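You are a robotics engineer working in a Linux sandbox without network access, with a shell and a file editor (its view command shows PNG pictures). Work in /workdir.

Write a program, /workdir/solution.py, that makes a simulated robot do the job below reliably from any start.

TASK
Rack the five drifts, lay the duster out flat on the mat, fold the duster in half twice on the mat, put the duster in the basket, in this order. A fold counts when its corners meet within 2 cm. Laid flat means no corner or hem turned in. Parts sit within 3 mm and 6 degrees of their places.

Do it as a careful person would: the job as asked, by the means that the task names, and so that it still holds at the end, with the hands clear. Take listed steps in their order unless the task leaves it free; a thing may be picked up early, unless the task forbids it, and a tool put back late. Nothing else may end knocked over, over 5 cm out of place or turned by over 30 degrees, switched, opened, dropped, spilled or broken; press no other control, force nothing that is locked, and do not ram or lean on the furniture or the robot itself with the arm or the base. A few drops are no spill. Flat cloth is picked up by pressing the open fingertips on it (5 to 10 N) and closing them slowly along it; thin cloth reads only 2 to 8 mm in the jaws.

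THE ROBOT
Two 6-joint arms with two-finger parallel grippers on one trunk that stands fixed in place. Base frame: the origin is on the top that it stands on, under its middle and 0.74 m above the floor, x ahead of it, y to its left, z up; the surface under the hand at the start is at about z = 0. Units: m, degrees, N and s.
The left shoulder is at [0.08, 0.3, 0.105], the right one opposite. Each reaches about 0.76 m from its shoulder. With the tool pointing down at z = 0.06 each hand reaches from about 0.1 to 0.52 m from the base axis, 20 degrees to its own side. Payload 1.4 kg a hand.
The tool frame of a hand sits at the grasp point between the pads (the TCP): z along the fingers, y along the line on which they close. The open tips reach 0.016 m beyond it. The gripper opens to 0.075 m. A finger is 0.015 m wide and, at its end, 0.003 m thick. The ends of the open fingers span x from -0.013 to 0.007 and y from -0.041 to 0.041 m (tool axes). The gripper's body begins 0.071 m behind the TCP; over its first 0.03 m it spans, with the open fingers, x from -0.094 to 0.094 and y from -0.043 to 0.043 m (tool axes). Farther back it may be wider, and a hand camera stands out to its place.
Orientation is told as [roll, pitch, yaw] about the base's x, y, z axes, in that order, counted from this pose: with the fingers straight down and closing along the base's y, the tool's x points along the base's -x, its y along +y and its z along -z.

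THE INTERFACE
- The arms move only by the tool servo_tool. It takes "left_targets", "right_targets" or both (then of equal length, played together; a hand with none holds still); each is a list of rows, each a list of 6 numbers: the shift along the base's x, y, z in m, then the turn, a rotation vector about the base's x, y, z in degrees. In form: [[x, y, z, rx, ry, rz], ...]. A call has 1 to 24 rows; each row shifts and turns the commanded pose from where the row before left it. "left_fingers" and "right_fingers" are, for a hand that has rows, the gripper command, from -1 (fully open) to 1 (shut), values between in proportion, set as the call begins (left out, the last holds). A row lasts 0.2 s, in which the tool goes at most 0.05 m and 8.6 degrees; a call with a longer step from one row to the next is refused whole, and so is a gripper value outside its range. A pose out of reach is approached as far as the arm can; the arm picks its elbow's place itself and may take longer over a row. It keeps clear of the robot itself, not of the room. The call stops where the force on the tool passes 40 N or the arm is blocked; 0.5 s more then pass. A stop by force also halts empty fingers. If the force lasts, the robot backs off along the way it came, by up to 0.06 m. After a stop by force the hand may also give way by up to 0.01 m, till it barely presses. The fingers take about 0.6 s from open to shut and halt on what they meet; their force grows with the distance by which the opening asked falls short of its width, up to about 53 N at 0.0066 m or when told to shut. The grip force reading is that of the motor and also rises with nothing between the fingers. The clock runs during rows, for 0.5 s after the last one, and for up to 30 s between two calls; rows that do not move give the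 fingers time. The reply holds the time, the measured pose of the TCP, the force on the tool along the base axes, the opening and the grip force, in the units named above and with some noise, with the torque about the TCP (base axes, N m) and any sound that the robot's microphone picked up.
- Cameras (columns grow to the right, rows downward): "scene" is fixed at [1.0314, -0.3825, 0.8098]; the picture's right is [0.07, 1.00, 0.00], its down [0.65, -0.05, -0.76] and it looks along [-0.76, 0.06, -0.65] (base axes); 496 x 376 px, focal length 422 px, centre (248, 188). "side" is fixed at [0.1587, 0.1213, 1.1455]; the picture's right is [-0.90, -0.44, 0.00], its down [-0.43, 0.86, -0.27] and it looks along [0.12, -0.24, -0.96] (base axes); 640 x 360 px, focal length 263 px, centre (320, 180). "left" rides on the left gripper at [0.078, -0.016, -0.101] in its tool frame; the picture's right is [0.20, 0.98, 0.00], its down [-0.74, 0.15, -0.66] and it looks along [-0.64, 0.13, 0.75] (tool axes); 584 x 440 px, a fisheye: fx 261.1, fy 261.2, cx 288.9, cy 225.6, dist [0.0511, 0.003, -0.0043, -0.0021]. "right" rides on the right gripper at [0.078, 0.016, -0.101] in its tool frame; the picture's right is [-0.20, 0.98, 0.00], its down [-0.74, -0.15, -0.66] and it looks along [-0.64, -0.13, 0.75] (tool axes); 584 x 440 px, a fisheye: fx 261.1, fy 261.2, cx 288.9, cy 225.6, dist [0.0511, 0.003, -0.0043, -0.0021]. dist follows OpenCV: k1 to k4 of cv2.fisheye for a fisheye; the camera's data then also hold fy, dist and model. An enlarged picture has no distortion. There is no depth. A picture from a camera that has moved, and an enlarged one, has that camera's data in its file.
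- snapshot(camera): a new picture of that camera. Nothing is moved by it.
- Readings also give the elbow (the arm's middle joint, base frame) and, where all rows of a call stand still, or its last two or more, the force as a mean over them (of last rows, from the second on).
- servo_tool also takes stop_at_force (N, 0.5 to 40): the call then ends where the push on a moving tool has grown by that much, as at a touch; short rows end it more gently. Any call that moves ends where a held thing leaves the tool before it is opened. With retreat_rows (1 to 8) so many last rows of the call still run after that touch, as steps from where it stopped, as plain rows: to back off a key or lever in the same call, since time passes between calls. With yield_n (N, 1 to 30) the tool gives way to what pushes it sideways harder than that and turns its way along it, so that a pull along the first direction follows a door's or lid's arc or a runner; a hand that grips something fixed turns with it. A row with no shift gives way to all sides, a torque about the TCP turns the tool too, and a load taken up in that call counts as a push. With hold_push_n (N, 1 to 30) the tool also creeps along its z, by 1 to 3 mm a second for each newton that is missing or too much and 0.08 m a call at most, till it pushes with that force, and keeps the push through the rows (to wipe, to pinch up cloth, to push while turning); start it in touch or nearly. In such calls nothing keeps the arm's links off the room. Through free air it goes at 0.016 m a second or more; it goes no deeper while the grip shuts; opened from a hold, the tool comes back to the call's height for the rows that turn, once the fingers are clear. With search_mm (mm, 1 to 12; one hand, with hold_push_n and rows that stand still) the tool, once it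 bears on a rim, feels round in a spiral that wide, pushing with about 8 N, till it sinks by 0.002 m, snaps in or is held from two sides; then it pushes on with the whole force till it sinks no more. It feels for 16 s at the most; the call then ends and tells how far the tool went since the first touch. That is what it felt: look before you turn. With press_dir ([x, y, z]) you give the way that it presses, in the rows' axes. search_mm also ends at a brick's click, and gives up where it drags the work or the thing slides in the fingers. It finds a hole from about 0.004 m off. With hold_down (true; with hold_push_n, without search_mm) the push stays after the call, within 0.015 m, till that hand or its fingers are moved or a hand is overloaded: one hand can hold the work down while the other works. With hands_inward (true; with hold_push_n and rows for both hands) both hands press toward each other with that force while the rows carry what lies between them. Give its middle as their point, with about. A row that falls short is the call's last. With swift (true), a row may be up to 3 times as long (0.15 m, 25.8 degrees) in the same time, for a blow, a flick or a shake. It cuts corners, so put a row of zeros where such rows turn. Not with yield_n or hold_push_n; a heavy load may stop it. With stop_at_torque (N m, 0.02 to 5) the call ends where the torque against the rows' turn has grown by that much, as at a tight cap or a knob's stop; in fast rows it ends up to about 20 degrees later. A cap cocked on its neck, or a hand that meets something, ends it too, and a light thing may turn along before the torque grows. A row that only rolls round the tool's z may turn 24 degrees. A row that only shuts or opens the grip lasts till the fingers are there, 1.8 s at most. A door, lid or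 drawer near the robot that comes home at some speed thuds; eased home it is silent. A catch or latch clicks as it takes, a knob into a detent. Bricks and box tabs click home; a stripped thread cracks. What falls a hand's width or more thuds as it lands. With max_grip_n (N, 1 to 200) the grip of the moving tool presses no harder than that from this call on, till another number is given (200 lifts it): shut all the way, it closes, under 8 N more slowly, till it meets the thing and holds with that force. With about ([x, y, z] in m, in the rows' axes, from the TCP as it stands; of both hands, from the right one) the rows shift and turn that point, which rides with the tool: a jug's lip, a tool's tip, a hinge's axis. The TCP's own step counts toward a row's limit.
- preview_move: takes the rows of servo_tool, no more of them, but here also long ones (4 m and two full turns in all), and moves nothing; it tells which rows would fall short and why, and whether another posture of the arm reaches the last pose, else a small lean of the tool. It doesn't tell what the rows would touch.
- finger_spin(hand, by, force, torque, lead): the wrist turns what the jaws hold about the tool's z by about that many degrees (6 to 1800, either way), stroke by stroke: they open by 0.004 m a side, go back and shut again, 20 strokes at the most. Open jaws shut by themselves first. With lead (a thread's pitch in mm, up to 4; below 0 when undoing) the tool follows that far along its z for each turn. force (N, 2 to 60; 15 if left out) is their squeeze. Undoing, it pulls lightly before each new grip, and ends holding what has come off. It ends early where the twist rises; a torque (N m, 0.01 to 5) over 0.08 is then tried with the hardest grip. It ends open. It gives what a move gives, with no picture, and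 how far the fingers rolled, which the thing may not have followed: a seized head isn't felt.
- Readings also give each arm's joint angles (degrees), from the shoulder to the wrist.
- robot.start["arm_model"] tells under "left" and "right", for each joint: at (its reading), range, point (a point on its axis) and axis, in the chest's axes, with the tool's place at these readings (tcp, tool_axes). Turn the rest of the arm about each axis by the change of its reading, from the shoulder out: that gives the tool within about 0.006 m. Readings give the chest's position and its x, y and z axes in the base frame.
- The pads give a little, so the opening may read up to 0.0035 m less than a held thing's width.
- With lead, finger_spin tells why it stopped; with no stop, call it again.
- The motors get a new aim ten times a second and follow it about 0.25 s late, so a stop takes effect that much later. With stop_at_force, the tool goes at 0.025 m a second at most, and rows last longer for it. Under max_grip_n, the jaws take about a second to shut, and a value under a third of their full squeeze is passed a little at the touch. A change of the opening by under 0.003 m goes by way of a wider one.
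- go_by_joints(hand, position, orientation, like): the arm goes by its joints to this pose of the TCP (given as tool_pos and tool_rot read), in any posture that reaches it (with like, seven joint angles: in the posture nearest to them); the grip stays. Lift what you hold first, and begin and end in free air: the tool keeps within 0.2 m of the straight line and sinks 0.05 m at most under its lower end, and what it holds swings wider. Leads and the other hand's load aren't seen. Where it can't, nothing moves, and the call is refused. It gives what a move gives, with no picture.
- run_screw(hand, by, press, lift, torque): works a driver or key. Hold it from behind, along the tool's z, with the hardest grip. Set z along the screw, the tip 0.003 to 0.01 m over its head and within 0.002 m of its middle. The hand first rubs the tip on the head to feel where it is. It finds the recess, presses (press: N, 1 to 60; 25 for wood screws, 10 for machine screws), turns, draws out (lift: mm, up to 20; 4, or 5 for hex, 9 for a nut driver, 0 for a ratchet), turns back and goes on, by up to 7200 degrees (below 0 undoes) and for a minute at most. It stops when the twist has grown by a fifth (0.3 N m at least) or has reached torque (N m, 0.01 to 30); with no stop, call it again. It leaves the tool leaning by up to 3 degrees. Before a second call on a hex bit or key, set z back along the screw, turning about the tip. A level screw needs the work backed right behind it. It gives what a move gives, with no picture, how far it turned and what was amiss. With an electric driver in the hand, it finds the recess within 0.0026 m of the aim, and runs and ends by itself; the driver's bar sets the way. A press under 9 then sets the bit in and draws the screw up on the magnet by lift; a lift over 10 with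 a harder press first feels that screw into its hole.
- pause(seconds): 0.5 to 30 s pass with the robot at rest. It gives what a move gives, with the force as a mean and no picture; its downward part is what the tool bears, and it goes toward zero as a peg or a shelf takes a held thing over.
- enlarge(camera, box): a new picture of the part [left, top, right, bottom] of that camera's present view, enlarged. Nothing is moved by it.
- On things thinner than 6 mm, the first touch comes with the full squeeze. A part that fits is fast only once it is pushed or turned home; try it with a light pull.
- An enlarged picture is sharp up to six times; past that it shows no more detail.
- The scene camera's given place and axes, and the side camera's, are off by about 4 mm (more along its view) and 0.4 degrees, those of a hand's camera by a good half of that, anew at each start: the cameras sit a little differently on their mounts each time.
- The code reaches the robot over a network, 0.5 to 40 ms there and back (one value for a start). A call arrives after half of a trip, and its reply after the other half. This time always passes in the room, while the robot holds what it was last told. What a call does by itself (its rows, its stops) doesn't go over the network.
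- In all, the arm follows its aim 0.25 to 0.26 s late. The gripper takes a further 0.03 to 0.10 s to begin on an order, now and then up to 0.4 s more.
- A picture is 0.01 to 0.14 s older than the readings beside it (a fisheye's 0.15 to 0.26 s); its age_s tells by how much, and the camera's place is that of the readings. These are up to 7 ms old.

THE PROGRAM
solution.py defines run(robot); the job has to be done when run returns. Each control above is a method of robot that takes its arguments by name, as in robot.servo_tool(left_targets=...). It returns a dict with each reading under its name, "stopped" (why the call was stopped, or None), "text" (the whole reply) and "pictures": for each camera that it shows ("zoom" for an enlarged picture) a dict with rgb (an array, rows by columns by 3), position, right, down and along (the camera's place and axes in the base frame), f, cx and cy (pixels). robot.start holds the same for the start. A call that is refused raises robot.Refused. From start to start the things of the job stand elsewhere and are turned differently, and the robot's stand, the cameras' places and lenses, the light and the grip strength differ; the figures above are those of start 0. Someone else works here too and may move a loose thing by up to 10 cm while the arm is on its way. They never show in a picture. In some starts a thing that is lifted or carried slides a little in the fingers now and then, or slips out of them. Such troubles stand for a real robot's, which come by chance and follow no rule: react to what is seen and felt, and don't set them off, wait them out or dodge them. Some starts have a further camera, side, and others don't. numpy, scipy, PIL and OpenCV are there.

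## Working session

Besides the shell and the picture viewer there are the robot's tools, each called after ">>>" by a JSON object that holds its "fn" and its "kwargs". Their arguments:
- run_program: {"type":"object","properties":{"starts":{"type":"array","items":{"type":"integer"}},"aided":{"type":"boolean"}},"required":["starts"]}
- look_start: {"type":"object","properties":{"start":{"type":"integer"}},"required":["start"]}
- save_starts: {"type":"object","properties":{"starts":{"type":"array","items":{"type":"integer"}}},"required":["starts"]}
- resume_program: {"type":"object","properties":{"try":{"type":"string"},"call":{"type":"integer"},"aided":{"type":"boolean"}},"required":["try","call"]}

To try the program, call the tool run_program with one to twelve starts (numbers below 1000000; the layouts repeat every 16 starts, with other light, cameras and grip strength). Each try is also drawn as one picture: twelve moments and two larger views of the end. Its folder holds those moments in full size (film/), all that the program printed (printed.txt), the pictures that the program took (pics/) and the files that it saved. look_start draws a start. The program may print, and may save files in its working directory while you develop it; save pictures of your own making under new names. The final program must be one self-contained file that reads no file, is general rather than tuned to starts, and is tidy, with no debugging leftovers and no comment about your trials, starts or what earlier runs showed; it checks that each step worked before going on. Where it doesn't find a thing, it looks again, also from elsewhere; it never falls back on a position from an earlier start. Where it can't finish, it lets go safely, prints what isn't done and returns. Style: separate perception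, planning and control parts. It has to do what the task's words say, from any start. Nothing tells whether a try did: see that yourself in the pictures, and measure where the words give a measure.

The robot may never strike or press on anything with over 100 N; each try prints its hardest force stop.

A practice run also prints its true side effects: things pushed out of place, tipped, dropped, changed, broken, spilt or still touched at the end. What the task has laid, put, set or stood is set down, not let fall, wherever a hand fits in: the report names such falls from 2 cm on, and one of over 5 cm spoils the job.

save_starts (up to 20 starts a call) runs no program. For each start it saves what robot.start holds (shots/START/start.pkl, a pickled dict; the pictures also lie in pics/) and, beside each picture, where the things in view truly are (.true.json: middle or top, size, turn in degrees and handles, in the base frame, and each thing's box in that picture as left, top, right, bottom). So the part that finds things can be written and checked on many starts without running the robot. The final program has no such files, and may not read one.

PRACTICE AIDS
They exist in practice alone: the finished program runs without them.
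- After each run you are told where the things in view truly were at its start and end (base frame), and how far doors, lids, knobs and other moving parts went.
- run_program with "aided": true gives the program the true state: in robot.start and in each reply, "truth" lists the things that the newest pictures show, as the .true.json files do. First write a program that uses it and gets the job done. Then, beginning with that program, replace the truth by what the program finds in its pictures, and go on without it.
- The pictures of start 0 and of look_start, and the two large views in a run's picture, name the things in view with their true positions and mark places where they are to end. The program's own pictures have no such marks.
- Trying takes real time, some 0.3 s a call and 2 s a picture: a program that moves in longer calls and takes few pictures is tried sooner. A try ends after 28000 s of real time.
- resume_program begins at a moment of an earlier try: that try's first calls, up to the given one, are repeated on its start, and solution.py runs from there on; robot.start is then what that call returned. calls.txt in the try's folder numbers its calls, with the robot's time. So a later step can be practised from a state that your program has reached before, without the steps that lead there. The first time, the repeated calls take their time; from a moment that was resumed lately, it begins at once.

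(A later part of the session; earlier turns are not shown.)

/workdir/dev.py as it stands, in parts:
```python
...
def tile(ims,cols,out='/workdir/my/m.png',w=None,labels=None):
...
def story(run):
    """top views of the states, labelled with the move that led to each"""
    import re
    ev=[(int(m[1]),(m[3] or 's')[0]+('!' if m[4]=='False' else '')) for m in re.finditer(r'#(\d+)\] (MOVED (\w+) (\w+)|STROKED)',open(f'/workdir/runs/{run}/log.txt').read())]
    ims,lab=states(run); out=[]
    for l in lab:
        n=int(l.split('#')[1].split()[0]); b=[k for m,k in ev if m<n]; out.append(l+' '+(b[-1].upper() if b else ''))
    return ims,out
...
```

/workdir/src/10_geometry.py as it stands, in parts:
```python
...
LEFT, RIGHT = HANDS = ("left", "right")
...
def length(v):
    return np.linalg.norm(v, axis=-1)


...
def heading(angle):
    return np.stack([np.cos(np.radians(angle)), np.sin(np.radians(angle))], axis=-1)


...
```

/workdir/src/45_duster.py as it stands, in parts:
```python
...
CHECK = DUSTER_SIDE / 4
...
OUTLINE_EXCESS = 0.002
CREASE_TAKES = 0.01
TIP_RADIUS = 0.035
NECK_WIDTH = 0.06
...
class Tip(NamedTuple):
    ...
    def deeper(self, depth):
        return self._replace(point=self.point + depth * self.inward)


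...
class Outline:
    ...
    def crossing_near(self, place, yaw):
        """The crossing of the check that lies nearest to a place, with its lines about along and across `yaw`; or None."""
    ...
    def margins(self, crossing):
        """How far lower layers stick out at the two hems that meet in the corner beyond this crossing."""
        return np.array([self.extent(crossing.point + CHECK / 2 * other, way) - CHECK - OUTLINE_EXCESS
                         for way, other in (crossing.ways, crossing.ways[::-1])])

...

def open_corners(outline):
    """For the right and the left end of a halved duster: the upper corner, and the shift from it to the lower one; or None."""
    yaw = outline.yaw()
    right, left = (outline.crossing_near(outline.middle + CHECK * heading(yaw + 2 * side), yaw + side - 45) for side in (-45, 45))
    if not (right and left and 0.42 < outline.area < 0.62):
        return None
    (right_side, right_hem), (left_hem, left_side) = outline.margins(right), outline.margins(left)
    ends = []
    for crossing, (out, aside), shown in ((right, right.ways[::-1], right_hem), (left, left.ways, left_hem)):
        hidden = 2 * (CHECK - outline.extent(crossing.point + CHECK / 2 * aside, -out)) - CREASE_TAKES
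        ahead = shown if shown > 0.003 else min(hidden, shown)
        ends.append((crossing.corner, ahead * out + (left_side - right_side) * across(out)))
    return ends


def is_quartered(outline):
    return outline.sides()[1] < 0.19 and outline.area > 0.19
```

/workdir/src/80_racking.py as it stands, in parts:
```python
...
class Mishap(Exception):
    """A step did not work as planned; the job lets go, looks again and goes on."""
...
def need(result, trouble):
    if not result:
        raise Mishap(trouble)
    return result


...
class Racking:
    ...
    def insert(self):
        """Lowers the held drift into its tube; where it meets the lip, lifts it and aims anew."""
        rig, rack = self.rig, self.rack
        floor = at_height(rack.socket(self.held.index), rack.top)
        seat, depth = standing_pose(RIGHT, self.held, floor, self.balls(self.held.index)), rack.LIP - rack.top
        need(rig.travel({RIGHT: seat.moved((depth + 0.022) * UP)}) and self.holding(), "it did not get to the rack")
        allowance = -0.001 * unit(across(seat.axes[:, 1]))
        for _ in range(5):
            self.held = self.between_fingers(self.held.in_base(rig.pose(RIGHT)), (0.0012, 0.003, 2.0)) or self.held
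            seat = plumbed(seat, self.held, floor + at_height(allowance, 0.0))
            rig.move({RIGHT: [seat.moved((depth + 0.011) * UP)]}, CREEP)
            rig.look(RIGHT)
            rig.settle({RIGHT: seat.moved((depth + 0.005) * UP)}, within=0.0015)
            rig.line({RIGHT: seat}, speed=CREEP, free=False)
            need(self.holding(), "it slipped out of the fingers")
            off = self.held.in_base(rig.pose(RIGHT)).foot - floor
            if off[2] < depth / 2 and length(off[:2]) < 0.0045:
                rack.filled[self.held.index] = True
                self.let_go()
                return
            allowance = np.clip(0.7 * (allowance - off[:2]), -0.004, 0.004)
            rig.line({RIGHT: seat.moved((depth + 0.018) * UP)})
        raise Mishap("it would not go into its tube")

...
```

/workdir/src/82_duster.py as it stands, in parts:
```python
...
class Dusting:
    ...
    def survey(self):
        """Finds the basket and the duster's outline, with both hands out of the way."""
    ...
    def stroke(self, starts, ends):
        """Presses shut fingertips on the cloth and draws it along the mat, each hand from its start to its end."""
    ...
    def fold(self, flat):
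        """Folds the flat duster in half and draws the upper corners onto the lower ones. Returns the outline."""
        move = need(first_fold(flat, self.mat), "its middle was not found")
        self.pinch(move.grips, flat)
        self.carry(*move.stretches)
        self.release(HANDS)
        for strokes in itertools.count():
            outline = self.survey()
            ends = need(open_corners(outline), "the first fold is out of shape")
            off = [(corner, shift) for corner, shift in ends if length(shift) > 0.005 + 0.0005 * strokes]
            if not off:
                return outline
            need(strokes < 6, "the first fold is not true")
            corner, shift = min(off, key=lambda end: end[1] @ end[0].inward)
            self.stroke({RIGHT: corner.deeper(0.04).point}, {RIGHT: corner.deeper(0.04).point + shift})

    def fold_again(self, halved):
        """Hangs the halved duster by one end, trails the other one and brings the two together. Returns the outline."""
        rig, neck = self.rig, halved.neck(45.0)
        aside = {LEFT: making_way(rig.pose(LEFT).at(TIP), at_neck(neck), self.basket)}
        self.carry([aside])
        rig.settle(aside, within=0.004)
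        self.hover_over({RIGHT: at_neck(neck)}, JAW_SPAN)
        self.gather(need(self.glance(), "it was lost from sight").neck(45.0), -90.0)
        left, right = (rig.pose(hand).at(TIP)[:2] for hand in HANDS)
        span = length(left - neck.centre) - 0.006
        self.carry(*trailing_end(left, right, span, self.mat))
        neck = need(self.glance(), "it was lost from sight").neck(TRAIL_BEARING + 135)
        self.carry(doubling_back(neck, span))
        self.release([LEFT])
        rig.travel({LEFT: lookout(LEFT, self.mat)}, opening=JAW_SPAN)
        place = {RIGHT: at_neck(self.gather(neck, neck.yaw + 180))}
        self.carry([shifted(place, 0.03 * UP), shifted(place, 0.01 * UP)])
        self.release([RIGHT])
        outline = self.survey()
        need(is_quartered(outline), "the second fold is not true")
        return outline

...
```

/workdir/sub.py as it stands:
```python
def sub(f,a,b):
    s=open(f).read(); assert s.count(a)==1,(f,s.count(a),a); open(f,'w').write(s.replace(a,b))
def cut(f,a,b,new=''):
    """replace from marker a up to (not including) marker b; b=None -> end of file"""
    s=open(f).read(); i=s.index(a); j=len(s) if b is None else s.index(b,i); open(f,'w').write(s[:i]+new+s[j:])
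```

View /workdir/my/m.png

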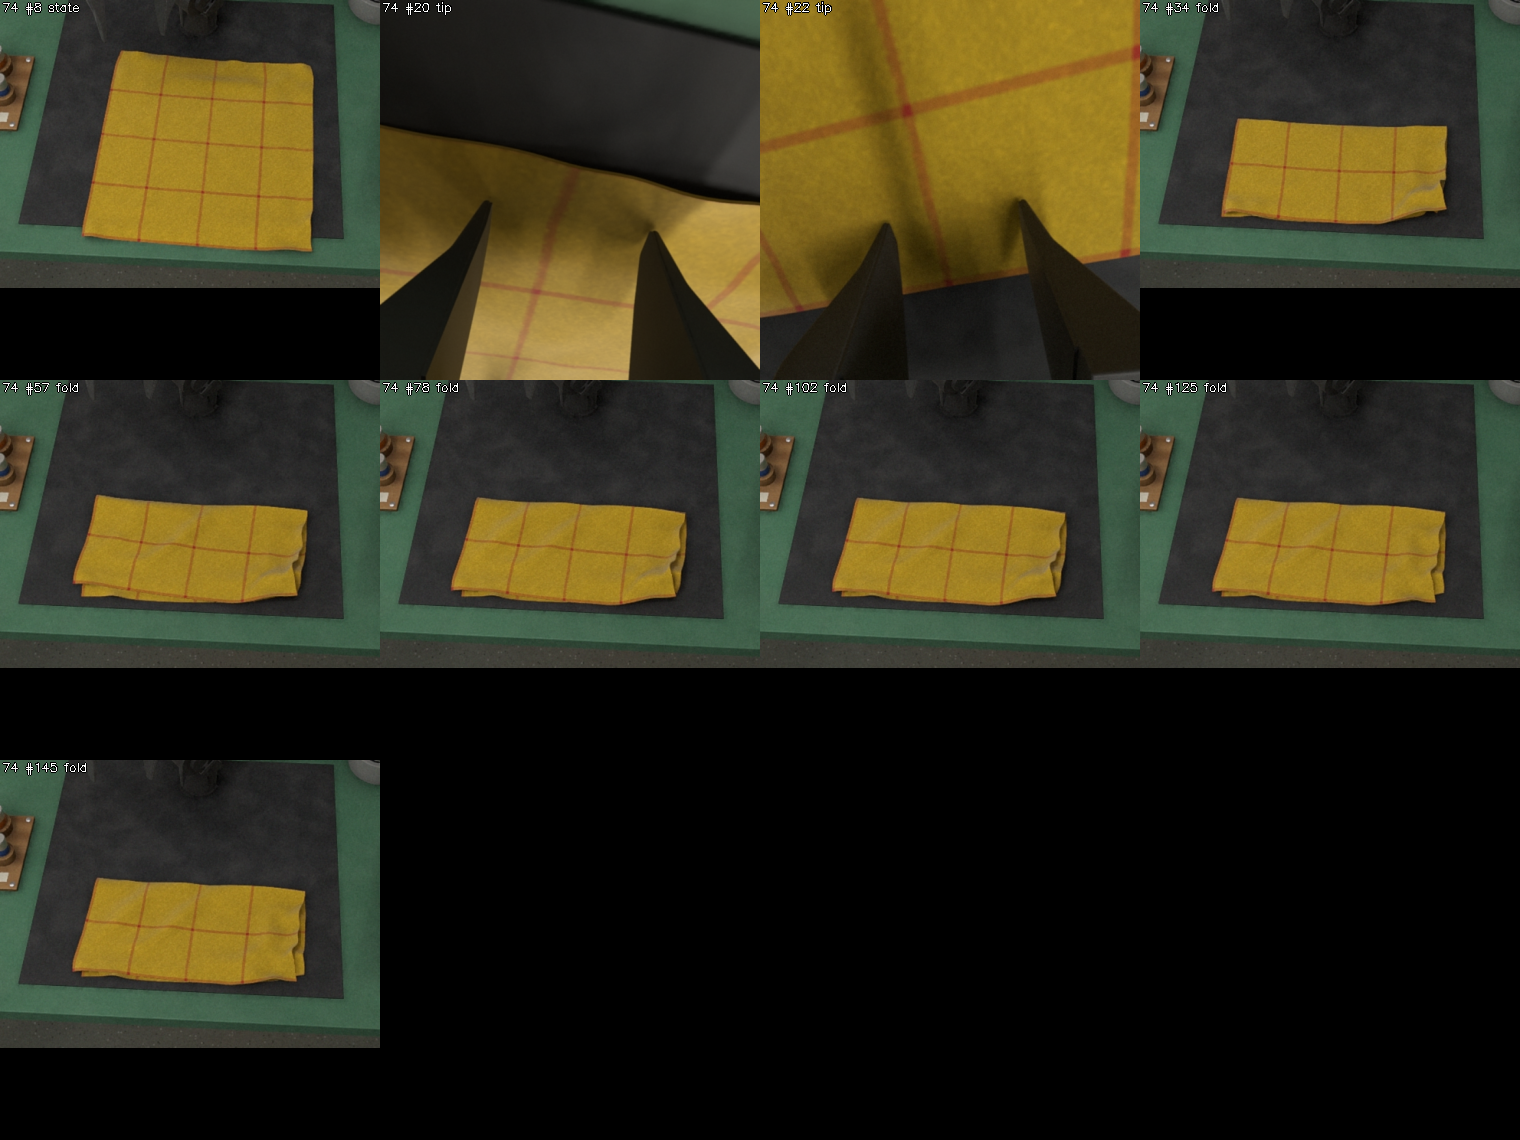

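```bash
cd /workdir && grep -e drag -e press -e STROKED runs/044_start74/log.txt | cut -c1-110 | sed -n 2,40p; grep -e "PHASE" -e TRUE runs/034_start65/log.txt | cut -c1-170
```

```text
[658s #44]   press {'right': ([385.2, -402.2, 6.7], 9.6, 0.3)}
[659s #45]   drag True {'right': ([385.5, -403.6, 8.2], [3.4, 2.3, 5.0], [-14.0, 20.0, 105.0, 50.0, 90.0, -48.
[660s #46]   drag True {'right': ([383.5, -409.6, 7.3], [-2.0, 2.8, 3.4], [-15.0, 20.0, 105.0, 50.0, 90.0, -49
[661s #47]   drag True {'right': ([383.1, -411.6, 6.9], [-1.8, 3.8, 3.5], [-15.0, 20.0, 104.0, 50.0, 90.0, -49
[662s #48]   drag True {'right': ([382.7, -411.9, 6.6], [5.0, 3.3, 10.9], [-15.0, 20.0, 104.0, 50.0, 90.0, -49
[663s #49]   drag True {'right': ([380.8, -413.1, 7.8], [5.3, 3.0, 8.6], [-15.0, 20.0, 104.0, 50.0, 90.0, -49.
[664s #50]   drag True {'right': ([370.5, -418.1, 8.4], [4.6, 0.6, 3.3], [-16.0, 18.0, 106.0, 50.0, 92.0, -49.
[666s #51] STROKED {'right': ([387.5, -403.4], [-8.0, -12.2], [-8.7, -3.2])}
[684s #65]   press {'right': ([373.8, -417.5, 6.7], 9.0, 0.3)}
[686s #66]   drag True {'right': ([377.5, -419.7, 7.4], [-4.5, 1.9, 0.7], [-16.0, 20.0, 104.0, 51.0, 91.0, -50
[687s #67]   drag True {'right': ([380.8, -420.9, 6.5], [-5.5, 2.0, 5.4], [-16.0, 21.0, 104.0, 51.0, 91.0, -50
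[688s #68]   drag True {'right': ([382.2, -421.6, 6.4], [-5.1, 2.9, 4.7], [-16.0, 21.0, 102.0, 51.0, 91.0, -50
[688s #69]   drag True {'right': ([382.3, -421.7, 6.2], [-7.4, 3.5, 6.5], [-16.0, 22.0, 102.0, 51.0, 91.0, -50
[690s #70]   drag True {'right': ([382.9, -421.9, 5.9], [-6.0, 2.8, 6.9], [-16.0, 22.0, 102.0, 51.0, 91.0, -50
[691s #71]   drag True {'right': ([385.9, -423.0, 6.1], [-5.6, 3.7, 6.3], [-17.0, 22.0, 102.0, 51.0, 91.0, -50
[692s #72] STROKED {'right': ([376.7, -417.9], [13.5, -6.0], [-6.7, 1.8])}
[711s #86]   press {'right': ([385.7, -420.3, 6.4], 8.6, -0.1)}
[712s #87]   drag True {'right': ([385.4, -420.3, 7.2], [-4.0, 1.1, 2.4], [-16.0, 22.0, 102.0, 52.0, 91.0, -50
[713s #88]   drag True {'right': ([386.2, -420.3, 6.7], [-6.1, 1.5, 4.6], [-16.0, 22.0, 101.0, 52.0, 91.0, -50
[714s #89]   drag True {'right': ([386.5, -420.3, 7.1], [-2.4, 0.0, 5.4], [-16.0, 22.0, 101.0, 52.0, 91.0, -50
[715s #90]   drag True {'right': ([387.0, -420.2, 7.0], [-1.9, -0.9, 5.4], [-16.0, 22.0, 101.0, 52.0, 91.0, -4
[716s #91]   drag True {'right': ([387.5, -420.5, 6.9], [-3.4, 0.7, 6.5], [-16.0, 22.0, 101.0, 52.0, 91.0, -50
[717s #92]   drag True {'right': ([388.1, -420.5, 6.4], [-3.7, 1.2, 7.7], [-16.0, 22.0, 101.0, 52.0, 91.0, -50
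[718s #93]   drag True {'right': ([388.7, -421.4, 6.1], [-6.6, 2.6, 7.3], [-16.0, 22.0, 101.0, 51.0, 91.0, -50
[719s #94]   drag True {'right': ([391.1, -420.8, 6.1], [-5.7, 2.5, 7.2], [-16.0, 23.0, 101.0, 51.0, 91.0, -50
[722s #96] STROKED {'right': ([385.6, -420.1], [5.9, -1.5], [-0.7, 2.1])}
[743s #112]   press {'right': ([393.8, -164.4, 6.5], 7.3, 0.0)}
[744s #113]   drag True {'right': ([393.0, -161.9, 7.5], [3.8, 0.3, 8.0], [25.0, 26.0, 95.0, 52.0, 91.0, -8.0]
[745s #114]   drag True {'right': ([391.7, -161.7, 8.1], [4.0, 1.7, 5.8], [25.0, 26.0, 96.0, 52.0, 91.0, -8.0]
[746s #115]   drag True {'right': ([391.0, -161.9, 7.7], [5.2, 0.0, 5.9], [26.0, 26.0, 96.0, 52.0, 91.0, -8.0]
[747s #116]   drag True {'right': ([390.5, -162.1, 7.5], [5.8, 1.3, 7.0], [25.0, 26.0, 96.0, 52.0, 91.0, -8.0]
[748s #117]   drag True {'right': ([386.0, -164.4, 8.2], [5.0, 1.7, 4.8], [26.0, 25.0, 97.0, 52.0, 91.0, -8.0]
[751s #119] STROKED {'right': ([395.3, -163.5], [-7.3, -0.1], [-2.3, 0.2])}
[770s #133]   press {'right': ([392.8, -165.6, 5.6], 8.2, -0.4)}
[771s #134]   drag True {'right': ([392.7, -164.7, 6.9], [4.6, -0.7, 7.7], [25.0, 26.0, 95.0, 52.0, 91.0, -8.0
[772s #135]   drag True {'right': ([391.0, -164.7, 6.8], [-0.8, -2.4, 4.3], [25.0, 26.0, 95.0, 52.0, 91.0, -8.
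[773s #136]   drag True {'right': ([390.4, -164.1, 6.8], [0.3, -3.4, 4.3], [25.0, 26.0, 95.0, 53.0, 91.0, -8.0
[774s #137]   drag True {'right': ([389.9, -162.8, 6.6], [6.1, -0.8, 9.3], [26.0, 26.0, 95.0, 53.0, 91.0, -8.0
[775s #138]   drag True {'right': ([384.3, -161.7, 7.6], [5.9, 0.4, 5.6], [26.0, 25.0, 97.0, 52.0, 91.0, -8.0]
[549s #8] STATE TRUE [[0.123, -0.113, 0.004], [0.423, -0.123, 0.007], [0.428, -0.434, 0.009], [0.115, -0.428, 0.004]] 0.96 0.025
[549s #10] PHASE fold  open 0.96
[580s #34] STATE TRUE [[0.389, -0.111, 0.006], [0.417, -0.124, 0.004], [0.407, -0.441, 0.009], [0.41, -0.422, 0.004]] 0.52 0.029
[580s #34] PHASE fold_again 01:31 23:20 open 0.52
[592s #44] STATE TRUE [[0.386, -0.11, 0.006], [0.407, -0.114, 0.006], [0.399, -0.427, 0.009], [0.402, -0.41, 0.004]] 0.5 0.037
[607s #56] STATE TRUE [[0.384, -0.169, 0.071], [0.38, -0.175, 0.092], [0.418, -0.406, 0.009], [0.402, -0.41, 0.004]] 0.41 0.092
[617s #62] STATE TRUE [[0.248, -0.357, 0.142], [0.239, -0.353, 0.163], [0.402, -0.245, 0.004], [0.388, -0.23, 0.01]] 0.34 0.163
[648s #82] STATE TRUE [[0.346, -0.23, 0.09], [0.339, -0.226, 0.104], [0.344, -0.231, 0.064], [0.329, -0.224, 0.069]] 0.18 0.115
[658s #90] STATE TRUE [[0.395, -0.244, 0.026], [0.394, -0.247, 0.033], [0.379, -0.26, 0.004], [0.371, -0.245, 0.011]] 0.23 0.049
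[658s #92] PHASE stow 01:8 02:32 03:28 12:35 13:32 23:18 open 0.23
[677s #108] STATE TRUE [[0.337, -0.235, 0.082], [0.34, -0.236, 0.105], [0.334, -0.237, 0.073], [0.318, -0.23, 0.089]] 0.15 0.116
[703s #119] STATE TRUE [[0.162, 0.191, 0.013], [0.155, 0.194, 0.029], [0.17, 0.198, 0.005], [0.181, 0.183, 0.02]] 0.22 0.051
[710s #127] STATE TRUE [[0.162, 0.191, 0.013], [0.155, 0.194, 0.029], [0.17, 0.198, 0.005], [0.181, 0.183, 0.02]] 0.22 0.051
```

```bash
cd /workdir && python3 - <<'E'
from sub import *
cut('src/45_duster.py','def open_corners','def is_quartered','''def open_corners(outline):
    """For both ends of a halved duster: the upper corner, and how far beyond it the lower one is seen to lie; or None."""
    yaw = outline.yaw()
    right, left = (outline.crossing_near(outline.middle + CHECK * heading(yaw + 2 * side), yaw + side - 45) for side in (-45, 45))
    if not (right and left and 0.42 < outline.area < 0.62):
        return None
    (right_side, right_hem), (left_hem, left_side) = outline.margins(right), outline.margins(left)
    aside = (left_side - right_side) * heading(yaw + 90)
    return [(right.corner, right_hem * heading(yaw) + aside), (left.corner, left_hem * heading(yaw) + aside)]


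''')
sub('src/45_duster.py','CREASE_TAKES = 0.01\n','')
sub('src/45_duster.py','''for way, other in (crossing.ways, crossing.ways[::-1])])''','''for way, other in (crossing.ways, crossing.ways[::-1])]).clip(0.0)''')
cut('src/82_duster.py','        for strokes in itertools.count():','    def fold_again','''        for _ in range(5):
            outline = self.survey()
            corner, shift = min(need(open_corners(outline), "the first fold is out of shape"), key=lambda end: end[1] @ end[0].inward)
            if length(shift) < 0.01:
                return outline
            self.stroke({RIGHT: corner.deeper(0.04).point}, {RIGHT: corner.deeper(0.04).point + 0.8 * shift})
        raise Mishap("the first fold is not true")

''')
sub('src/82_duster.py','''corner, shift = min(need(open_corners(outline), "the first fold is out of shape"), key=lambda end: end[1] @ end[0].inward)''','''ends = need(open_corners(outline), "the first fold is out of shape")
            corner, shift = max(ends, key=lambda end: length(end[1]) - 0.2 * end[1] @ end[0].inward)''')
E
./mk r0 g0 k0 m0 && python3 fake.py 3 SKIP=1 | tail -3; cat seq.py
```

```text
Not done the duster would not lie flat
real 24 cpu 25
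import re,glob,sys
for r in sorted(glob.glob(f'/workdir/runs/{sys.argv[1]}_*')):
    out=[]
    for l in open(r+'/log.txt'):
        if m:=re.search(r'MOVED (\w+)',l): out.append({'tip':'K','diagonal':'D','edge':'E','rim':'R','hem':'S'}.get(m[1],m[1]))
        elif m:=re.search(r'area .* open ([\d.]+)',l): out.append(str(round(100*float(m[1]))))
        elif m:=re.search(r'SAY The duster: (.*)\.',l): out.append('<'+m[1][:22]+'>')
        elif 'STROKED' in l: out.append('b')
        elif 'SPREAD True' in l: out.append('*')
        elif m:=re.search(r'PHASE (\w+)',l): out.append('['+m[1]+']')
        elif m:=re.search(r'\[(\d+)s.*RACKED',l): out.append('t'+m[1])
    print(r[-7:],' '.join(out))
```

>>> {"fn": "run_program", "kwargs": {"starts": [94,95,96,97,98,99,100,101,102,103,104,105], "aided": true}}

```text
start 94: the program ran to its end; ended at 318 s after 305 calls; force stops 0; side effects: none; picture: runs/045_start94/film.png
truly, at the start (base frame, m): red bearing drift middle [0.308, -0.616, 0.025], turned 38.0 degrees; purple bearing drift middle [0.416, -0.674, 0.025], turned -29.0 degrees; blue bearing drift middle [0.393, -0.52, 0.025], turned -152.0 degrees; green bearing drift middle [0.255, -0.71, 0.025], turned 17.0 degrees; orange bearing drift middle [0.345, -0.49, 0.025], turned 84.0 degrees; duster middle [0.292, -0.185, 0.027], its own corners [[0.247, -0.233, 0.004], [0.2, -0.158, 0.004], [0.343, -0.204, 0.055], [0.34, -0.279, 0.004]], 19% lying open; mat top [0.22, -0.2, 0.003], turned 90.0 degrees; cloth basket top [0.302, 0.218, 0.004], turned 92.0 degrees; basket middle [0.302, 0.218, 0.02], turned 92.0 degrees; clipboard middle [-0.105, -0.62, 0.009], turned 176.0 degrees
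truly, at the end (base frame, m): red bearing drift middle [0.227, -0.583, 0.033], turned 26.0 degrees; purple bearing drift middle [0.227, -0.535, 0.033], turned -34.0 degrees; blue bearing drift middle [0.227, -0.487, 0.033], turned -172.0 degrees; green bearing drift middle [0.175, -0.563, 0.033], turned 18.0 degrees; orange bearing drift middle [0.175, -0.507, 0.033], turned 59.0 degrees; duster middle [0.323, -0.27, 0.006], its own corners [[0.243, -0.12, 0.004], [0.489, -0.189, -0.02], [0.445, -0.447, 0.001], [0.134, -0.381, 0.004]], 84% lying open; mat top [0.22, -0.2, 0.003], turned 90.0 degrees; cloth basket top [0.302, 0.218, 0.004], turned 92.0 degrees; clipboard middle [-0.105, -0.62, 0.009], turned 176.0 degrees; basket middle [0.302, 0.218, 0.02], turned 92.0 degrees
Not done the duster would not lie flat
real 404 cpu 48

start 95: the program ran to its end; ended at 812 s after 595 calls; force stops 0; side effects: none; picture: runs/045_start95/film.png
truly, at the start (base frame, m): red bearing drift middle [0.397, -0.666, 0.025], turned 101.0 degrees; purple bearing drift middle [0.378, -0.489, 0.025], turned 42.0 degrees; blue bearing drift middle [0.294, -0.614, 0.025], turned -58.0 degrees; green bearing drift middle [0.365, -0.537, 0.025], turned -135.0 degrees; orange bearing drift middle [0.309, -0.472, 0.025], turned -15.0 degrees; duster middle [0.257, -0.18, 0.025], its own corners [[0.209, -0.22, 0.004], [0.164, -0.146, 0.008], [0.278, -0.186, 0.063], [0.264, -0.273, 0.004]], 20% lying open; mat top [0.22, -0.2, 0.003], turned 90.0 degrees; cloth basket top [0.25, 0.217, 0.004], turned 89.0 degrees; basket middle [0.25, 0.217, 0.02], turned 89.0 degrees; clipboard middle [-0.105, -0.62, 0.009], turned 176.0 degrees
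truly, at the end (base frame, m): 
Not done the duster would not lie flat
real 1008 cpu 62

start 96: the program ran to its end; ended at 714 s after 483 calls; force stops 0; side effects: none; picture: runs/045_start96/film.png
truly, at the start (base frame, m): red bearing drift middle [0.374, -0.584, 0.025], turned 97.0 degrees; purple bearing drift middle [0.332, -0.723, 0.025], turned -88.0 degrees; blue bearing drift middle [0.398, -0.682, 0.025], turned 71.0 degrees; green bearing drift middle [0.266, -0.802, 0.025], turned 97.0 degrees; orange bearing drift middle [0.333, -0.641, 0.025], turned 67.0 degrees; duster middle [0.264, -0.317, 0.024], its own corners [[0.204, -0.342, 0.004], [0.159, -0.279, 0.004], [0.282, -0.331, 0.051], [0.293, -0.395, 0.004]], 20% lying open; mat top [0.22, -0.3, 0.003], turned 90.0 degrees; cloth basket top [0.241, 0.1, 0.004], turned 77.0 degrees; clipboard middle [-0.105, -0.72, 0.009], turned 176.0 degrees; basket middle [0.241, 0.1, 0.02], turned 77.0 degrees
truly, at the end (base frame, m): red bearing drift middle [0.227, -0.683, 0.033], turned 72.0 degrees; purple bearing drift middle [0.227, -0.635, 0.033], turned -91.0 degrees; blue bearing drift middle [0.227, -0.587, 0.033], turned 63.0 degrees; green bearing drift middle [0.175, -0.663, 0.033], turned 98.0 degrees; orange bearing drift middle [0.175, -0.607, 0.033], turned 47.0 degrees; duster middle [0.279, -0.311, 0.017], its own corners [[0.278, -0.373, 0.004], [0.222, -0.138, 0.004], [0.311, -0.386, 0.018], [0.263, -0.491, 0.027]], 38% lying open; mat top [0.22, -0.3, 0.003], turned 90.0 degrees; cloth basket top [0.241, 0.1, 0.004], turned 77.0 degrees; basket middle [0.241, 0.1, 0.02], turned 77.0 degrees
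Not done the duster would not lie flat
real 959 cpu 53

start 97: the program ran to its end; ended at 831 s after 583 calls; force stops 0; side effects: none; picture: runs/045_start97/film.png
truly, at the start (base frame, m): red bearing drift middle [0.152, -0.767, 0.025], turned -18.0 degrees; purple bearing drift middle [0.293, -0.684, 0.025], turned -36.0 degrees; blue bearing drift middle [0.386, -0.652, 0.025], turned -118.0 degrees; green bearing drift middle [0.416, -0.795, 0.025], turned 64.0 degrees; orange bearing drift middle [0.275, -0.807, 0.025], turned 154.0 degrees; duster middle [0.312, -0.309, 0.023], its own corners [[0.254, -0.363, 0.004], [0.213, -0.281, 0.007], [0.404, -0.32, 0.004], [0.34, -0.403, 0.004]], 23% lying open; mat top [0.22, -0.3, 0.003], turned 90.0 degrees; cloth basket top [0.254, 0.107, 0.004], turned 85.0 degrees; basket middle [0.254, 0.107, 0.02], turned 85.0 degrees
truly, at the end (base frame, m): red bearing drift middle [0.227, -0.683, 0.033], turned -3.0 degrees; purple bearing drift middle [0.227, -0.635, 0.033], turned -41.0 degrees; blue bearing drift middle [0.227, -0.587, 0.033], turned -129.0 degrees; green bearing drift middle [0.175, -0.663, 0.033], turned 35.0 degrees; orange bearing drift middle [0.175, -0.607, 0.033], turned 154.0 degrees; duster middle [0.299, -0.302, 0.008], its own corners [[0.207, -0.147, 0.004], [0.478, -0.185, -0.003], [0.405, -0.484, 0.007], [0.146, -0.408, 0.004]], 78% lying open; mat top [0.22, -0.3, 0.003], turned 90.0 degrees; cloth basket top [0.254, 0.107, 0.004], turned 85.0 degrees; basket middle [0.254, 0.107, 0.02], turned 85.0 degrees; clipboard middle [-0.105, -0.72, 0.009], turned 176.0 degrees
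Not done the duster would not lie flat
real 1072 cpu 66

start 98: the program ran to its end; ended at 841 s after 594 calls; force stops 0; side effects: none; picture: runs/045_start98/film.png
truly, at the start (base frame, m): red bearing drift middle [0.355, -0.641, 0.025], turned 169.0 degrees; purple bearing drift middle [0.279, -0.804, 0.025], turned -100.0 degrees; blue bearing drift middle [0.417, -0.64, 0.025], turned -56.0 degrees; green bearing drift middle [0.401, -0.736, 0.025], turned -115.0 degrees; orange bearing drift middle [0.352, -0.593, 0.025], turned -52.0 degrees; duster middle [0.257, -0.333, 0.027], its own corners [[0.227, -0.379, 0.005], [0.162, -0.323, 0.005], [0.284, -0.336, 0.065], [0.33, -0.383, 0.004]], 20% lying open; mat top [0.22, -0.3, 0.003], turned 90.0 degrees; cloth basket top [0.294, 0.088, 0.004], turned 102.0 degrees; basket middle [0.294, 0.088, 0.02], turned 102.0 degrees; clipboard middle [-0.105, -0.72, 0.009], turned 176.0 degrees
truly, at the end (base frame, m): red bearing drift middle [0.227, -0.683, 0.033], turned 149.0 degrees; purple bearing drift middle [0.227, -0.635, 0.033], turned -97.0 degrees; blue bearing drift middle [0.227, -0.587, 0.033], turned -76.0 degrees; green bearing drift middle [0.175, -0.663, 0.033], turned -136.0 degrees; orange bearing drift middle [0.175, -0.607, 0.033], turned -56.0 degrees; duster middle [0.295, -0.28, 0.006], its own corners [[0.149, -0.428, 0.004], [0.147, -0.137, 0.014], [0.457, -0.127, 0.001], [0.439, -0.439, 0.008]], 92% lying open; mat top [0.22, -0.3, 0.003], turned 90.0 degrees; cloth basket top [0.294, 0.088, 0.004], turned 102.0 degrees; basket middle [0.294, 0.088, 0.02], turned 102.0 degrees; clipboard middle [-0.105, -0.72, 0.009], turned 176.0 degrees
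Not done the duster would not lie flat
real 1049 cpu 63

start 99: the program ran to its end; ended at 852 s after 629 calls; force stops 0; side effects: none; picture: runs/045_start99/film.png
truly, at the start (base frame, m): red bearing drift middle [0.142, -0.749, 0.025], turned 68.0 degrees; purple bearing drift middle [0.263, -0.545, 0.025], turned 133.0 degrees; blue bearing drift middle [0.328, -0.695, 0.025], turned 106.0 degrees; green bearing drift middle [0.339, -0.584, 0.025], turned 28.0 degrees; orange bearing drift middle [0.39, -0.81, 0.025], turned 121.0 degrees; duster middle [0.247, -0.269, 0.029], its own corners [[0.202, -0.308, 0.004], [0.167, -0.231, 0.004], [0.257, -0.293, 0.075], [0.284, -0.364, 0.004]], 19% lying open; mat top [0.22, -0.3, 0.003], turned 90.0 degrees; cloth basket top [0.209, 0.075, 0.004], turned 82.0 degrees; basket middle [0.209, 0.075, 0.02], turned 82.0 degrees
truly, at the end (base frame, m): red bearing drift middle [0.227, -0.683, 0.033], turned 83.0 degrees; purple bearing drift middle [0.227, -0.635, 0.033], turned 118.0 degrees; blue bearing drift middle [0.227, -0.587, 0.033], turned 106.0 degrees; green bearing drift middle [0.175, -0.663, 0.033], turned 3.0 degrees; orange bearing drift middle [0.175, -0.607, 0.033], turned 108.0 degrees; duster middle [0.284, -0.289, 0.005], its own corners [[0.129, -0.132, 0.004], [0.438, -0.148, 0.013], [0.428, -0.456, 0.007], [0.113, -0.428, 0.006]], 98% lying open; mat top [0.22, -0.3, 0.003], turned 90.0 degrees; cloth basket top [0.209, 0.075, 0.004], turned 82.0 degrees; basket middle [0.209, 0.075, 0.02], turned 82.0 degrees; clipboard middle [-0.105, -0.72, 0.009], turned 176.0 degrees
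Not done the duster would not lie flat
real 1020 cpu 62

start 100: the program ran to its end; ended at 847 s after 591 calls; force stops 0; side effects: none; picture: runs/045_start100/film.png
truly, at the start (base frame, m): red bearing drift middle [0.337, -0.773, 0.025], turned 100.0 degrees; purple bearing drift middle [0.346, -0.63, 0.025], turned 178.0 degrees; blue bearing drift middle [0.218, -0.753, 0.025], turned -60.0 degrees; green bearing drift middle [0.292, -0.538, 0.025], turned 98.0 degrees; orange bearing drift middle [0.405, -0.636, 0.025], turned 157.0 degrees; duster middle [0.253, -0.253, 0.022], its own corners [[0.199, -0.311, 0.004], [0.143, -0.248, 0.004], [0.315, -0.22, 0.004], [0.318, -0.32, 0.008]], 25% lying open; mat top [0.22, -0.3, 0.003], turned 90.0 degrees; cloth basket top [0.266, 0.083, 0.004], turned 102.0 degrees; clipboard middle [-0.105, -0.72, 0.009], turned 176.0 degrees; basket middle [0.266, 0.083, 0.02], turned 102.0 degrees
truly, at the end (base frame, m): red bearing drift middle [0.227, -0.683, 0.033], turned 90.0 degrees; purple bearing drift middle [0.227, -0.635, 0.033], turned 152.0 degrees; blue bearing drift middle [0.227, -0.587, 0.033], turned -49.0 degrees; green bearing drift middle [0.175, -0.663, 0.033], turned 73.0 degrees; orange bearing drift middle [0.175, -0.607, 0.033], turned 149.0 degrees; duster middle [0.35, -0.301, 0.016], its own corners [[0.474, -0.276, 0.005], [0.272, -0.214, 0.005], [0.47, -0.302, 0.001], [0.25, -0.375, 0.015]], 25% lying open; mat top [0.22, -0.3, 0.003], turned 90.0 degrees; cloth basket top [0.266, 0.083, 0.004], turned 102.0 degrees; basket middle [0.266, 0.083, 0.02], turned 102.0 degrees
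Not done the duster would not lie flat
real 1143 cpu 54

start 101: the program ran to its end; ended at 788 s after 548 calls; force stops 0; side effects: none; picture: runs/045_start101/film.png
truly, at the start (base frame, m): red bearing drift middle [0.303, -0.796, 0.025], turned 114.0 degrees; purple bearing drift middle [0.31, -0.596, 0.025], turned 24.0 degrees; blue bearing drift middle [0.359, -0.728, 0.025], turned 174.0 degrees; green bearing drift middle [0.236, -0.771, 0.025], turned -70.0 degrees; orange bearing drift middle [0.414, -0.582, 0.025], turned -89.0 degrees; duster middle [0.223, -0.235, 0.024], its own corners [[0.18, -0.305, 0.004], [0.126, -0.223, 0.006], [0.292, -0.244, 0.032], [0.317, -0.277, 0.02]], 20% lying open; mat top [0.22, -0.3, 0.003], turned 90.0 degrees; cloth basket top [0.271, 0.073, 0.004], turned 88.0 degrees; basket middle [0.271, 0.073, 0.02], turned 88.0 degrees
truly, at the end (base frame, m): red bearing drift middle [0.227, -0.683, 0.033], turned 109.0 degrees; purple bearing drift middle [0.227, -0.635, 0.033], turned 15.0 degrees; blue bearing drift middle [0.227, -0.587, 0.033], turned 165.0 degrees; green bearing drift middle [0.175, -0.663, 0.033], turned -69.0 degrees; orange bearing drift middle [0.175, -0.607, 0.033], turned -118.0 degrees; duster middle [0.299, -0.288, 0.007], its own corners [[0.149, -0.253, 0.004], [0.412, -0.152, 0.004], [0.438, -0.453, 0.006], [0.127, -0.386, 0.004]], 74% lying open; mat top [0.22, -0.3, 0.003], turned 90.0 degrees; cloth basket top [0.271, 0.073, 0.004], turned 88.0 degrees; basket middle [0.271, 0.073, 0.02], turned 88.0 degrees
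Not done the duster would not lie flat
real 1007 cpu 84

start 102: the program ran to its end; ended at 793 s after 576 calls; force stops 0; side effects: none; picture: runs/045_start102/film.png
truly, at the start (base frame, m): red bearing drift middle [0.347, -0.655, 0.025], turned -113.0 degrees; purple bearing drift middle [0.392, -0.455, 0.025], turned -76.0 degrees; blue bearing drift middle [0.327, -0.498, 0.025], turned 173.0 degrees; green bearing drift middle [0.408, -0.546, 0.025], turned 87.0 degrees; orange bearing drift middle [0.295, -0.696, 0.025], turned -63.0 degrees; duster middle [0.183, -0.155, 0.027], its own corners [[0.144, -0.205, 0.004], [0.087, -0.149, 0.005], [0.217, -0.168, 0.067], [0.267, -0.205, 0.004]], 19% lying open; mat top [0.22, -0.2, 0.003], turned 90.0 degrees; cloth basket top [0.261, 0.221, 0.004], turned 83.0 degrees; basket middle [0.261, 0.221, 0.02], turned 83.0 degrees; clipboard middle [-0.105, -0.62, 0.009], turned 176.0 degrees
truly, at the end (base frame, m): red bearing drift middle [0.227, -0.583, 0.033], turned -121.0 degrees; purple bearing drift middle [0.227, -0.535, 0.033], turned -101.0 degrees; blue bearing drift middle [0.227, -0.487, 0.033], turned 162.0 degrees; green bearing drift middle [0.175, -0.563, 0.033], turned 62.0 degrees; orange bearing drift middle [0.175, -0.507, 0.033], turned -43.0 degrees; duster middle [0.292, -0.286, 0.006], its own corners [[0.451, -0.14, 0.004], [0.135, -0.136, 0.004], [0.116, -0.403, 0.009], [0.428, -0.455, 0.003]], 91% lying open; mat top [0.22, -0.2, 0.003], turned 90.0 degrees; cloth basket top [0.261, 0.221, 0.004], turned 83.0 degrees; clipboard middle [-0.105, -0.62, 0.009], turned 176.0 degrees; basket middle [0.261, 0.221, 0.02], turned 83.0 degrees
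Not done the duster would not lie flat
real 981 cpu 58

start 103: the program ran to its end; ended at 795 s after 580 calls; force stops 0; side effects: none; picture: runs/045_start103/film.png
truly, at the start (base frame, m): red bearing drift middle [0.347, -0.56, 0.025], turned 130.0 degrees; purple bearing drift middle [0.372, -0.752, 0.025], turned -35.0 degrees; blue bearing drift middle [0.418, -0.669, 0.025], turned 62.0 degrees; green bearing drift middle [0.333, -0.615, 0.025], turned 160.0 degrees; orange bearing drift middle [0.417, -0.615, 0.025], turned -80.0 degrees; duster middle [0.264, -0.302, 0.027], its own corners [[0.213, -0.345, 0.004], [0.167, -0.27, 0.004], [0.298, -0.322, 0.059], [0.32, -0.386, 0.004]], 19% lying open; mat top [0.22, -0.3, 0.003], turned 90.0 degrees; cloth basket top [0.292, 0.094, 0.004], turned 69.0 degrees; basket middle [0.292, 0.094, 0.02], turned 69.0 degrees; clipboard middle [-0.105, -0.72, 0.009], turned 176.0 degrees
truly, at the end (base frame, m): red bearing drift middle [0.227, -0.683, 0.033], turned 180.0 degrees; purple bearing drift middle [0.227, -0.635, 0.033], turned -45.0 degrees; blue bearing drift middle [0.227, -0.587, 0.033], turned 47.0 degrees; green bearing drift middle [0.175, -0.663, 0.033], turned 136.0 degrees; orange bearing drift middle [0.175, -0.607, 0.033], turned -95.0 degrees; duster middle [0.393, -0.27, -0.009], its own corners [[0.474, -0.103, -0.077], [0.475, -0.405, -0.099], [0.263, -0.441, 0.006], [0.251, -0.143, 0.016]], 71% lying open; mat top [0.22, -0.3, 0.003], turned 90.0 degrees; cloth basket top [0.292, 0.094, 0.004], turned 69.0 degrees; basket middle [0.292, 0.094, 0.02], turned 69.0 degrees
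Not done the duster would not lie flat
real 1031 cpu 58

start 104: the program ran to its end; ended at 792 s after 556 calls; force stops 0; side effects: none; picture: runs/045_start104/film.png
truly, at the start (base frame, m): red bearing drift middle [0.335, -0.569, 0.025], turned -78.0 degrees; purple bearing drift middle [0.354, -0.695, 0.025], turned -18.0 degrees; blue bearing drift middle [0.277, -0.449, 0.028], turned -157.0 degrees; green bearing drift middle [0.41, -0.701, 0.025], turned 49.0 degrees; orange bearing drift middle [0.33, -0.614, 0.025], turned -172.0 degrees; duster middle [0.234, -0.252, 0.028], its own corners [[0.201, -0.309, 0.004], [0.139, -0.246, 0.004], [0.286, -0.221, 0.004], [0.314, -0.307, 0.004]], 20% lying open; mat top [0.22, -0.3, 0.003], turned 90.0 degrees; cloth basket top [0.259, 0.119, 0.004], turned 99.0 degrees; basket middle [0.259, 0.119, 0.02], turned 99.0 degrees; clipboard middle [-0.105, -0.72, 0.009], turned 176.0 degrees
truly, at the end (base frame, m): red bearing drift middle [0.227, -0.683, 0.033], turned -25.0 degrees; purple bearing drift middle [0.227, -0.635, 0.033], turned -26.0 degrees; blue bearing drift middle [0.227, -0.587, 0.033], turned 169.0 degrees; green bearing drift middle [0.175, -0.663, 0.033], turned 25.0 degrees; orange bearing drift middle [0.175, -0.607, 0.033], turned 164.0 degrees; duster middle [0.392, -0.255, -0.011], its own corners [[0.481, -0.399, -0.095], [0.258, -0.419, 0.013], [0.244, -0.107, 0.013], [0.474, -0.095, -0.08]], 75% lying open; mat top [0.22, -0.3, 0.003], turned 90.0 degrees; cloth basket top [0.259, 0.119, 0.004], turned 99.0 degrees; basket middle [0.259, 0.119, 0.02], turned 99.0 degrees
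Not done the duster would not lie flat
real 938 cpu 59

start 105: the program ran to its end; ended at 558 s after 427 calls; force stops 0; side effects: none; picture: runs/045_start105/film.png
truly, at the start (base frame, m): red bearing drift middle [0.321, -0.608, 0.025], turned 85.0 degrees; purple bearing drift middle [0.447, -0.515, 0.025], turned -67.0 degrees; blue bearing drift middle [0.366, -0.578, 0.025], turned 33.0 degrees; green bearing drift middle [0.379, -0.647, 0.025], turned 105.0 degrees; orange bearing drift middle [0.342, -0.735, 0.025], turned 169.0 degrees; duster middle [0.233, -0.328, 0.027], its own corners [[0.194, -0.378, 0.004], [0.131, -0.325, 0.004], [0.254, -0.334, 0.063], [0.293, -0.399, 0.008]], 20% lying open; mat top [0.22, -0.3, 0.003], turned 90.0 degrees; cloth basket top [0.21, 0.082, 0.004], turned 98.0 degrees; clipboard middle [-0.105, -0.72, 0.009], turned 176.0 degrees; basket middle [0.21, 0.082, 0.02], turned 98.0 degrees
truly, at the end (base frame, m): red bearing drift middle [0.227, -0.683, 0.033], turned 24.0 degrees; purple bearing drift middle [0.227, -0.635, 0.033], turned -100.0 degrees; blue bearing drift middle [0.227, -0.587, 0.033], turned 15.0 degrees; green bearing drift middle [0.175, -0.663, 0.033], turned 86.0 degrees; orange bearing drift middle [0.175, -0.607, 0.033], turned 163.0 degrees; duster middle [0.338, -0.279, 0.007], its own corners [[0.414, -0.123, 0.006], [0.414, -0.123, 0.004], [0.407, -0.441, 0.007], [0.386, -0.434, 0.006]], 50% lying open; mat top [0.22, -0.3, 0.003], turned 90.0 degrees; cloth basket top [0.21, 0.082, 0.004], turned 98.0 degrees; basket middle [0.21, 0.082, 0.02], turned 98.0 degrees
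Done
real 692 cpu 48
```

```bash
cd /workdir && python3 seq.py 045; grep -h -e STOPPED -e "txt:" runs/045_*/log.txt | cut -d']' -f2 | cut -c1-110 | sed 's/[0-9.]\+/N/g' | sort | uniq -c | sort -rn | head
```

```text
tart100 t181 [flatten] 25 K 38 K 39 K 48 D 48 E 35 <too little of it lies > 24 K 24 K 32 K 43 D 48 E 39 <too little of it lies > 28 K 37 D 47 E 39 <too little of it lies > 21 K 40 D 46 E 36 <too little of it lies >
tart101 t138 [flatten] 20 K 32 K 55 D 41 E 56 57 b 77 <the way was blocked> 77 b 78 b 79 S 65 61 b 77 b 75 b 76 S 63 59 b 75 b 74 <the way was blocked>
tart102 t135 [flatten] 19 K 21 K 44 D 49 E 64 61 b 95 b 95 S 76 72 b 97 b 94 S 79 75 b 98 b 98 b 98 S 77 73 b 92 b
tart103 t138 [flatten] 19 K 35 K 43 D 44 E 72 71 b 93 b 93 b 93 b 93 S 70 65 b 93 b 92 b 92 S 77 71 b 98 b 97 S 75
tart104 t158 [flatten] 20 K 41 D 36 K 39 D 25 K 43 D 46 E 68 67 b 91 b 89 b 89 b 89 S 77 71 b 97 b 97 b 96 S 81
tart105 t142 [flatten] 20 K 21 K 45 D 49 E 74 74 b 95 b 93 b 94 S 78 73 b 97 b 97 [fold] fold 50
start94 t133 [flatten] 19 K 47 D 46 E 66 63 b 84 <the way was blocked> 84 <the way was blocked> 84 <the way was blocked> 84 S <the way was blocked> 84 <the way was blocked> 84 <the way was blocked> 84 <the way was blocked> 84 <the way was blocked> 84 S <the way was blocked> 84 <the way was blocked> 84 <the way was blocked> 84 <the way was blocked>
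start95 t188 [flatten] 20 K 20 K 20 D 20 E 20 <too little of it lies > 20 K 20 D 20 E 20 <too little of it lies > 20 K 20 D 20 E 20 20 b 20 S 20 20 b 20 <the way was blocked> 20 b 20 b
start96 t118 [flatten] 20 K 47 K 52 K 37 D 46 E 60 56 b 72 <the way was blocked> 72 b 69 <the way was blocked> 69 K 37 K 23 K 29 K 38 D 51 E 45 <too little of it lies > 37 K
start97 t151 [flatten] 23 K 30 K 38 D 41 E 65 64 b 81 b 80 S 80 72 b 90 S 76 70 b 96 S 78 73 b 95 D 47 E 62 62 b 75 b
start98 t158 [flatten] 20 K 35 K 36 D 49 E 59 56 b 80 b 86 b 90 b 90 S 73 72 b 93 b 93 S 77 72 b 93 b 90 S 77 74 b
start99 t179 [flatten] 19 K 33 K 49 D 51 E 69 70 b 96 b 92 S 85 78 b 99 b 98 S 78 72 b 98 b 98 b 98 S 78 72 b 98 b
     26    txt: right hand out of reach, approached as far as the arm can: row N (row N: the arm would meet the robot'
      9    txt: right hand out of reach, approached as far as the arm can: row N (row N: joint N at its end (N is at t
      8    STOPPED: stopped in row N (right hand): the arm was blocked (arm near the robot's body); the commanded pose
      3    txt: right hand out of reach, approached as far as the arm can: row N (row N: joint N at its end (N is at
      3    STOPPED: stopped in row N (right hand): the held thing left the tool; the commanded pose is now the measure
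      1    txt: right hand out of reach, approached as far as the arm can: row N (row N: the arm can't take that pose 
      1    STOPPED: stopped in row N (right hand): the held thing left the tool; the commanded pose is now the measur
```

```bash
cd /workdir && python3 - <<'E'
from dev import *
I=[];L=[]
for s in (99,102,103,104):
    ims,lab=story(f'045_start{s}')
    sel=[(i,l) for k,(i,l) in enumerate(zip(ims,lab)) if float(l.split()[2])>0.55 and not (k+1<len(lab) and lab[k+1].split()[-1]==l.split()[-1] and l.split()[-1] in 'EH')]
    sel=sel[:12]
    I+=[i for i,l in sel]+[sel[0][0]*0]*(12-len(sel)); L+=[l for i,l in sel]+['']*(12-len(sel))
tile(I,6,w=260,labels=L)
E
```

```text
(no output)
```

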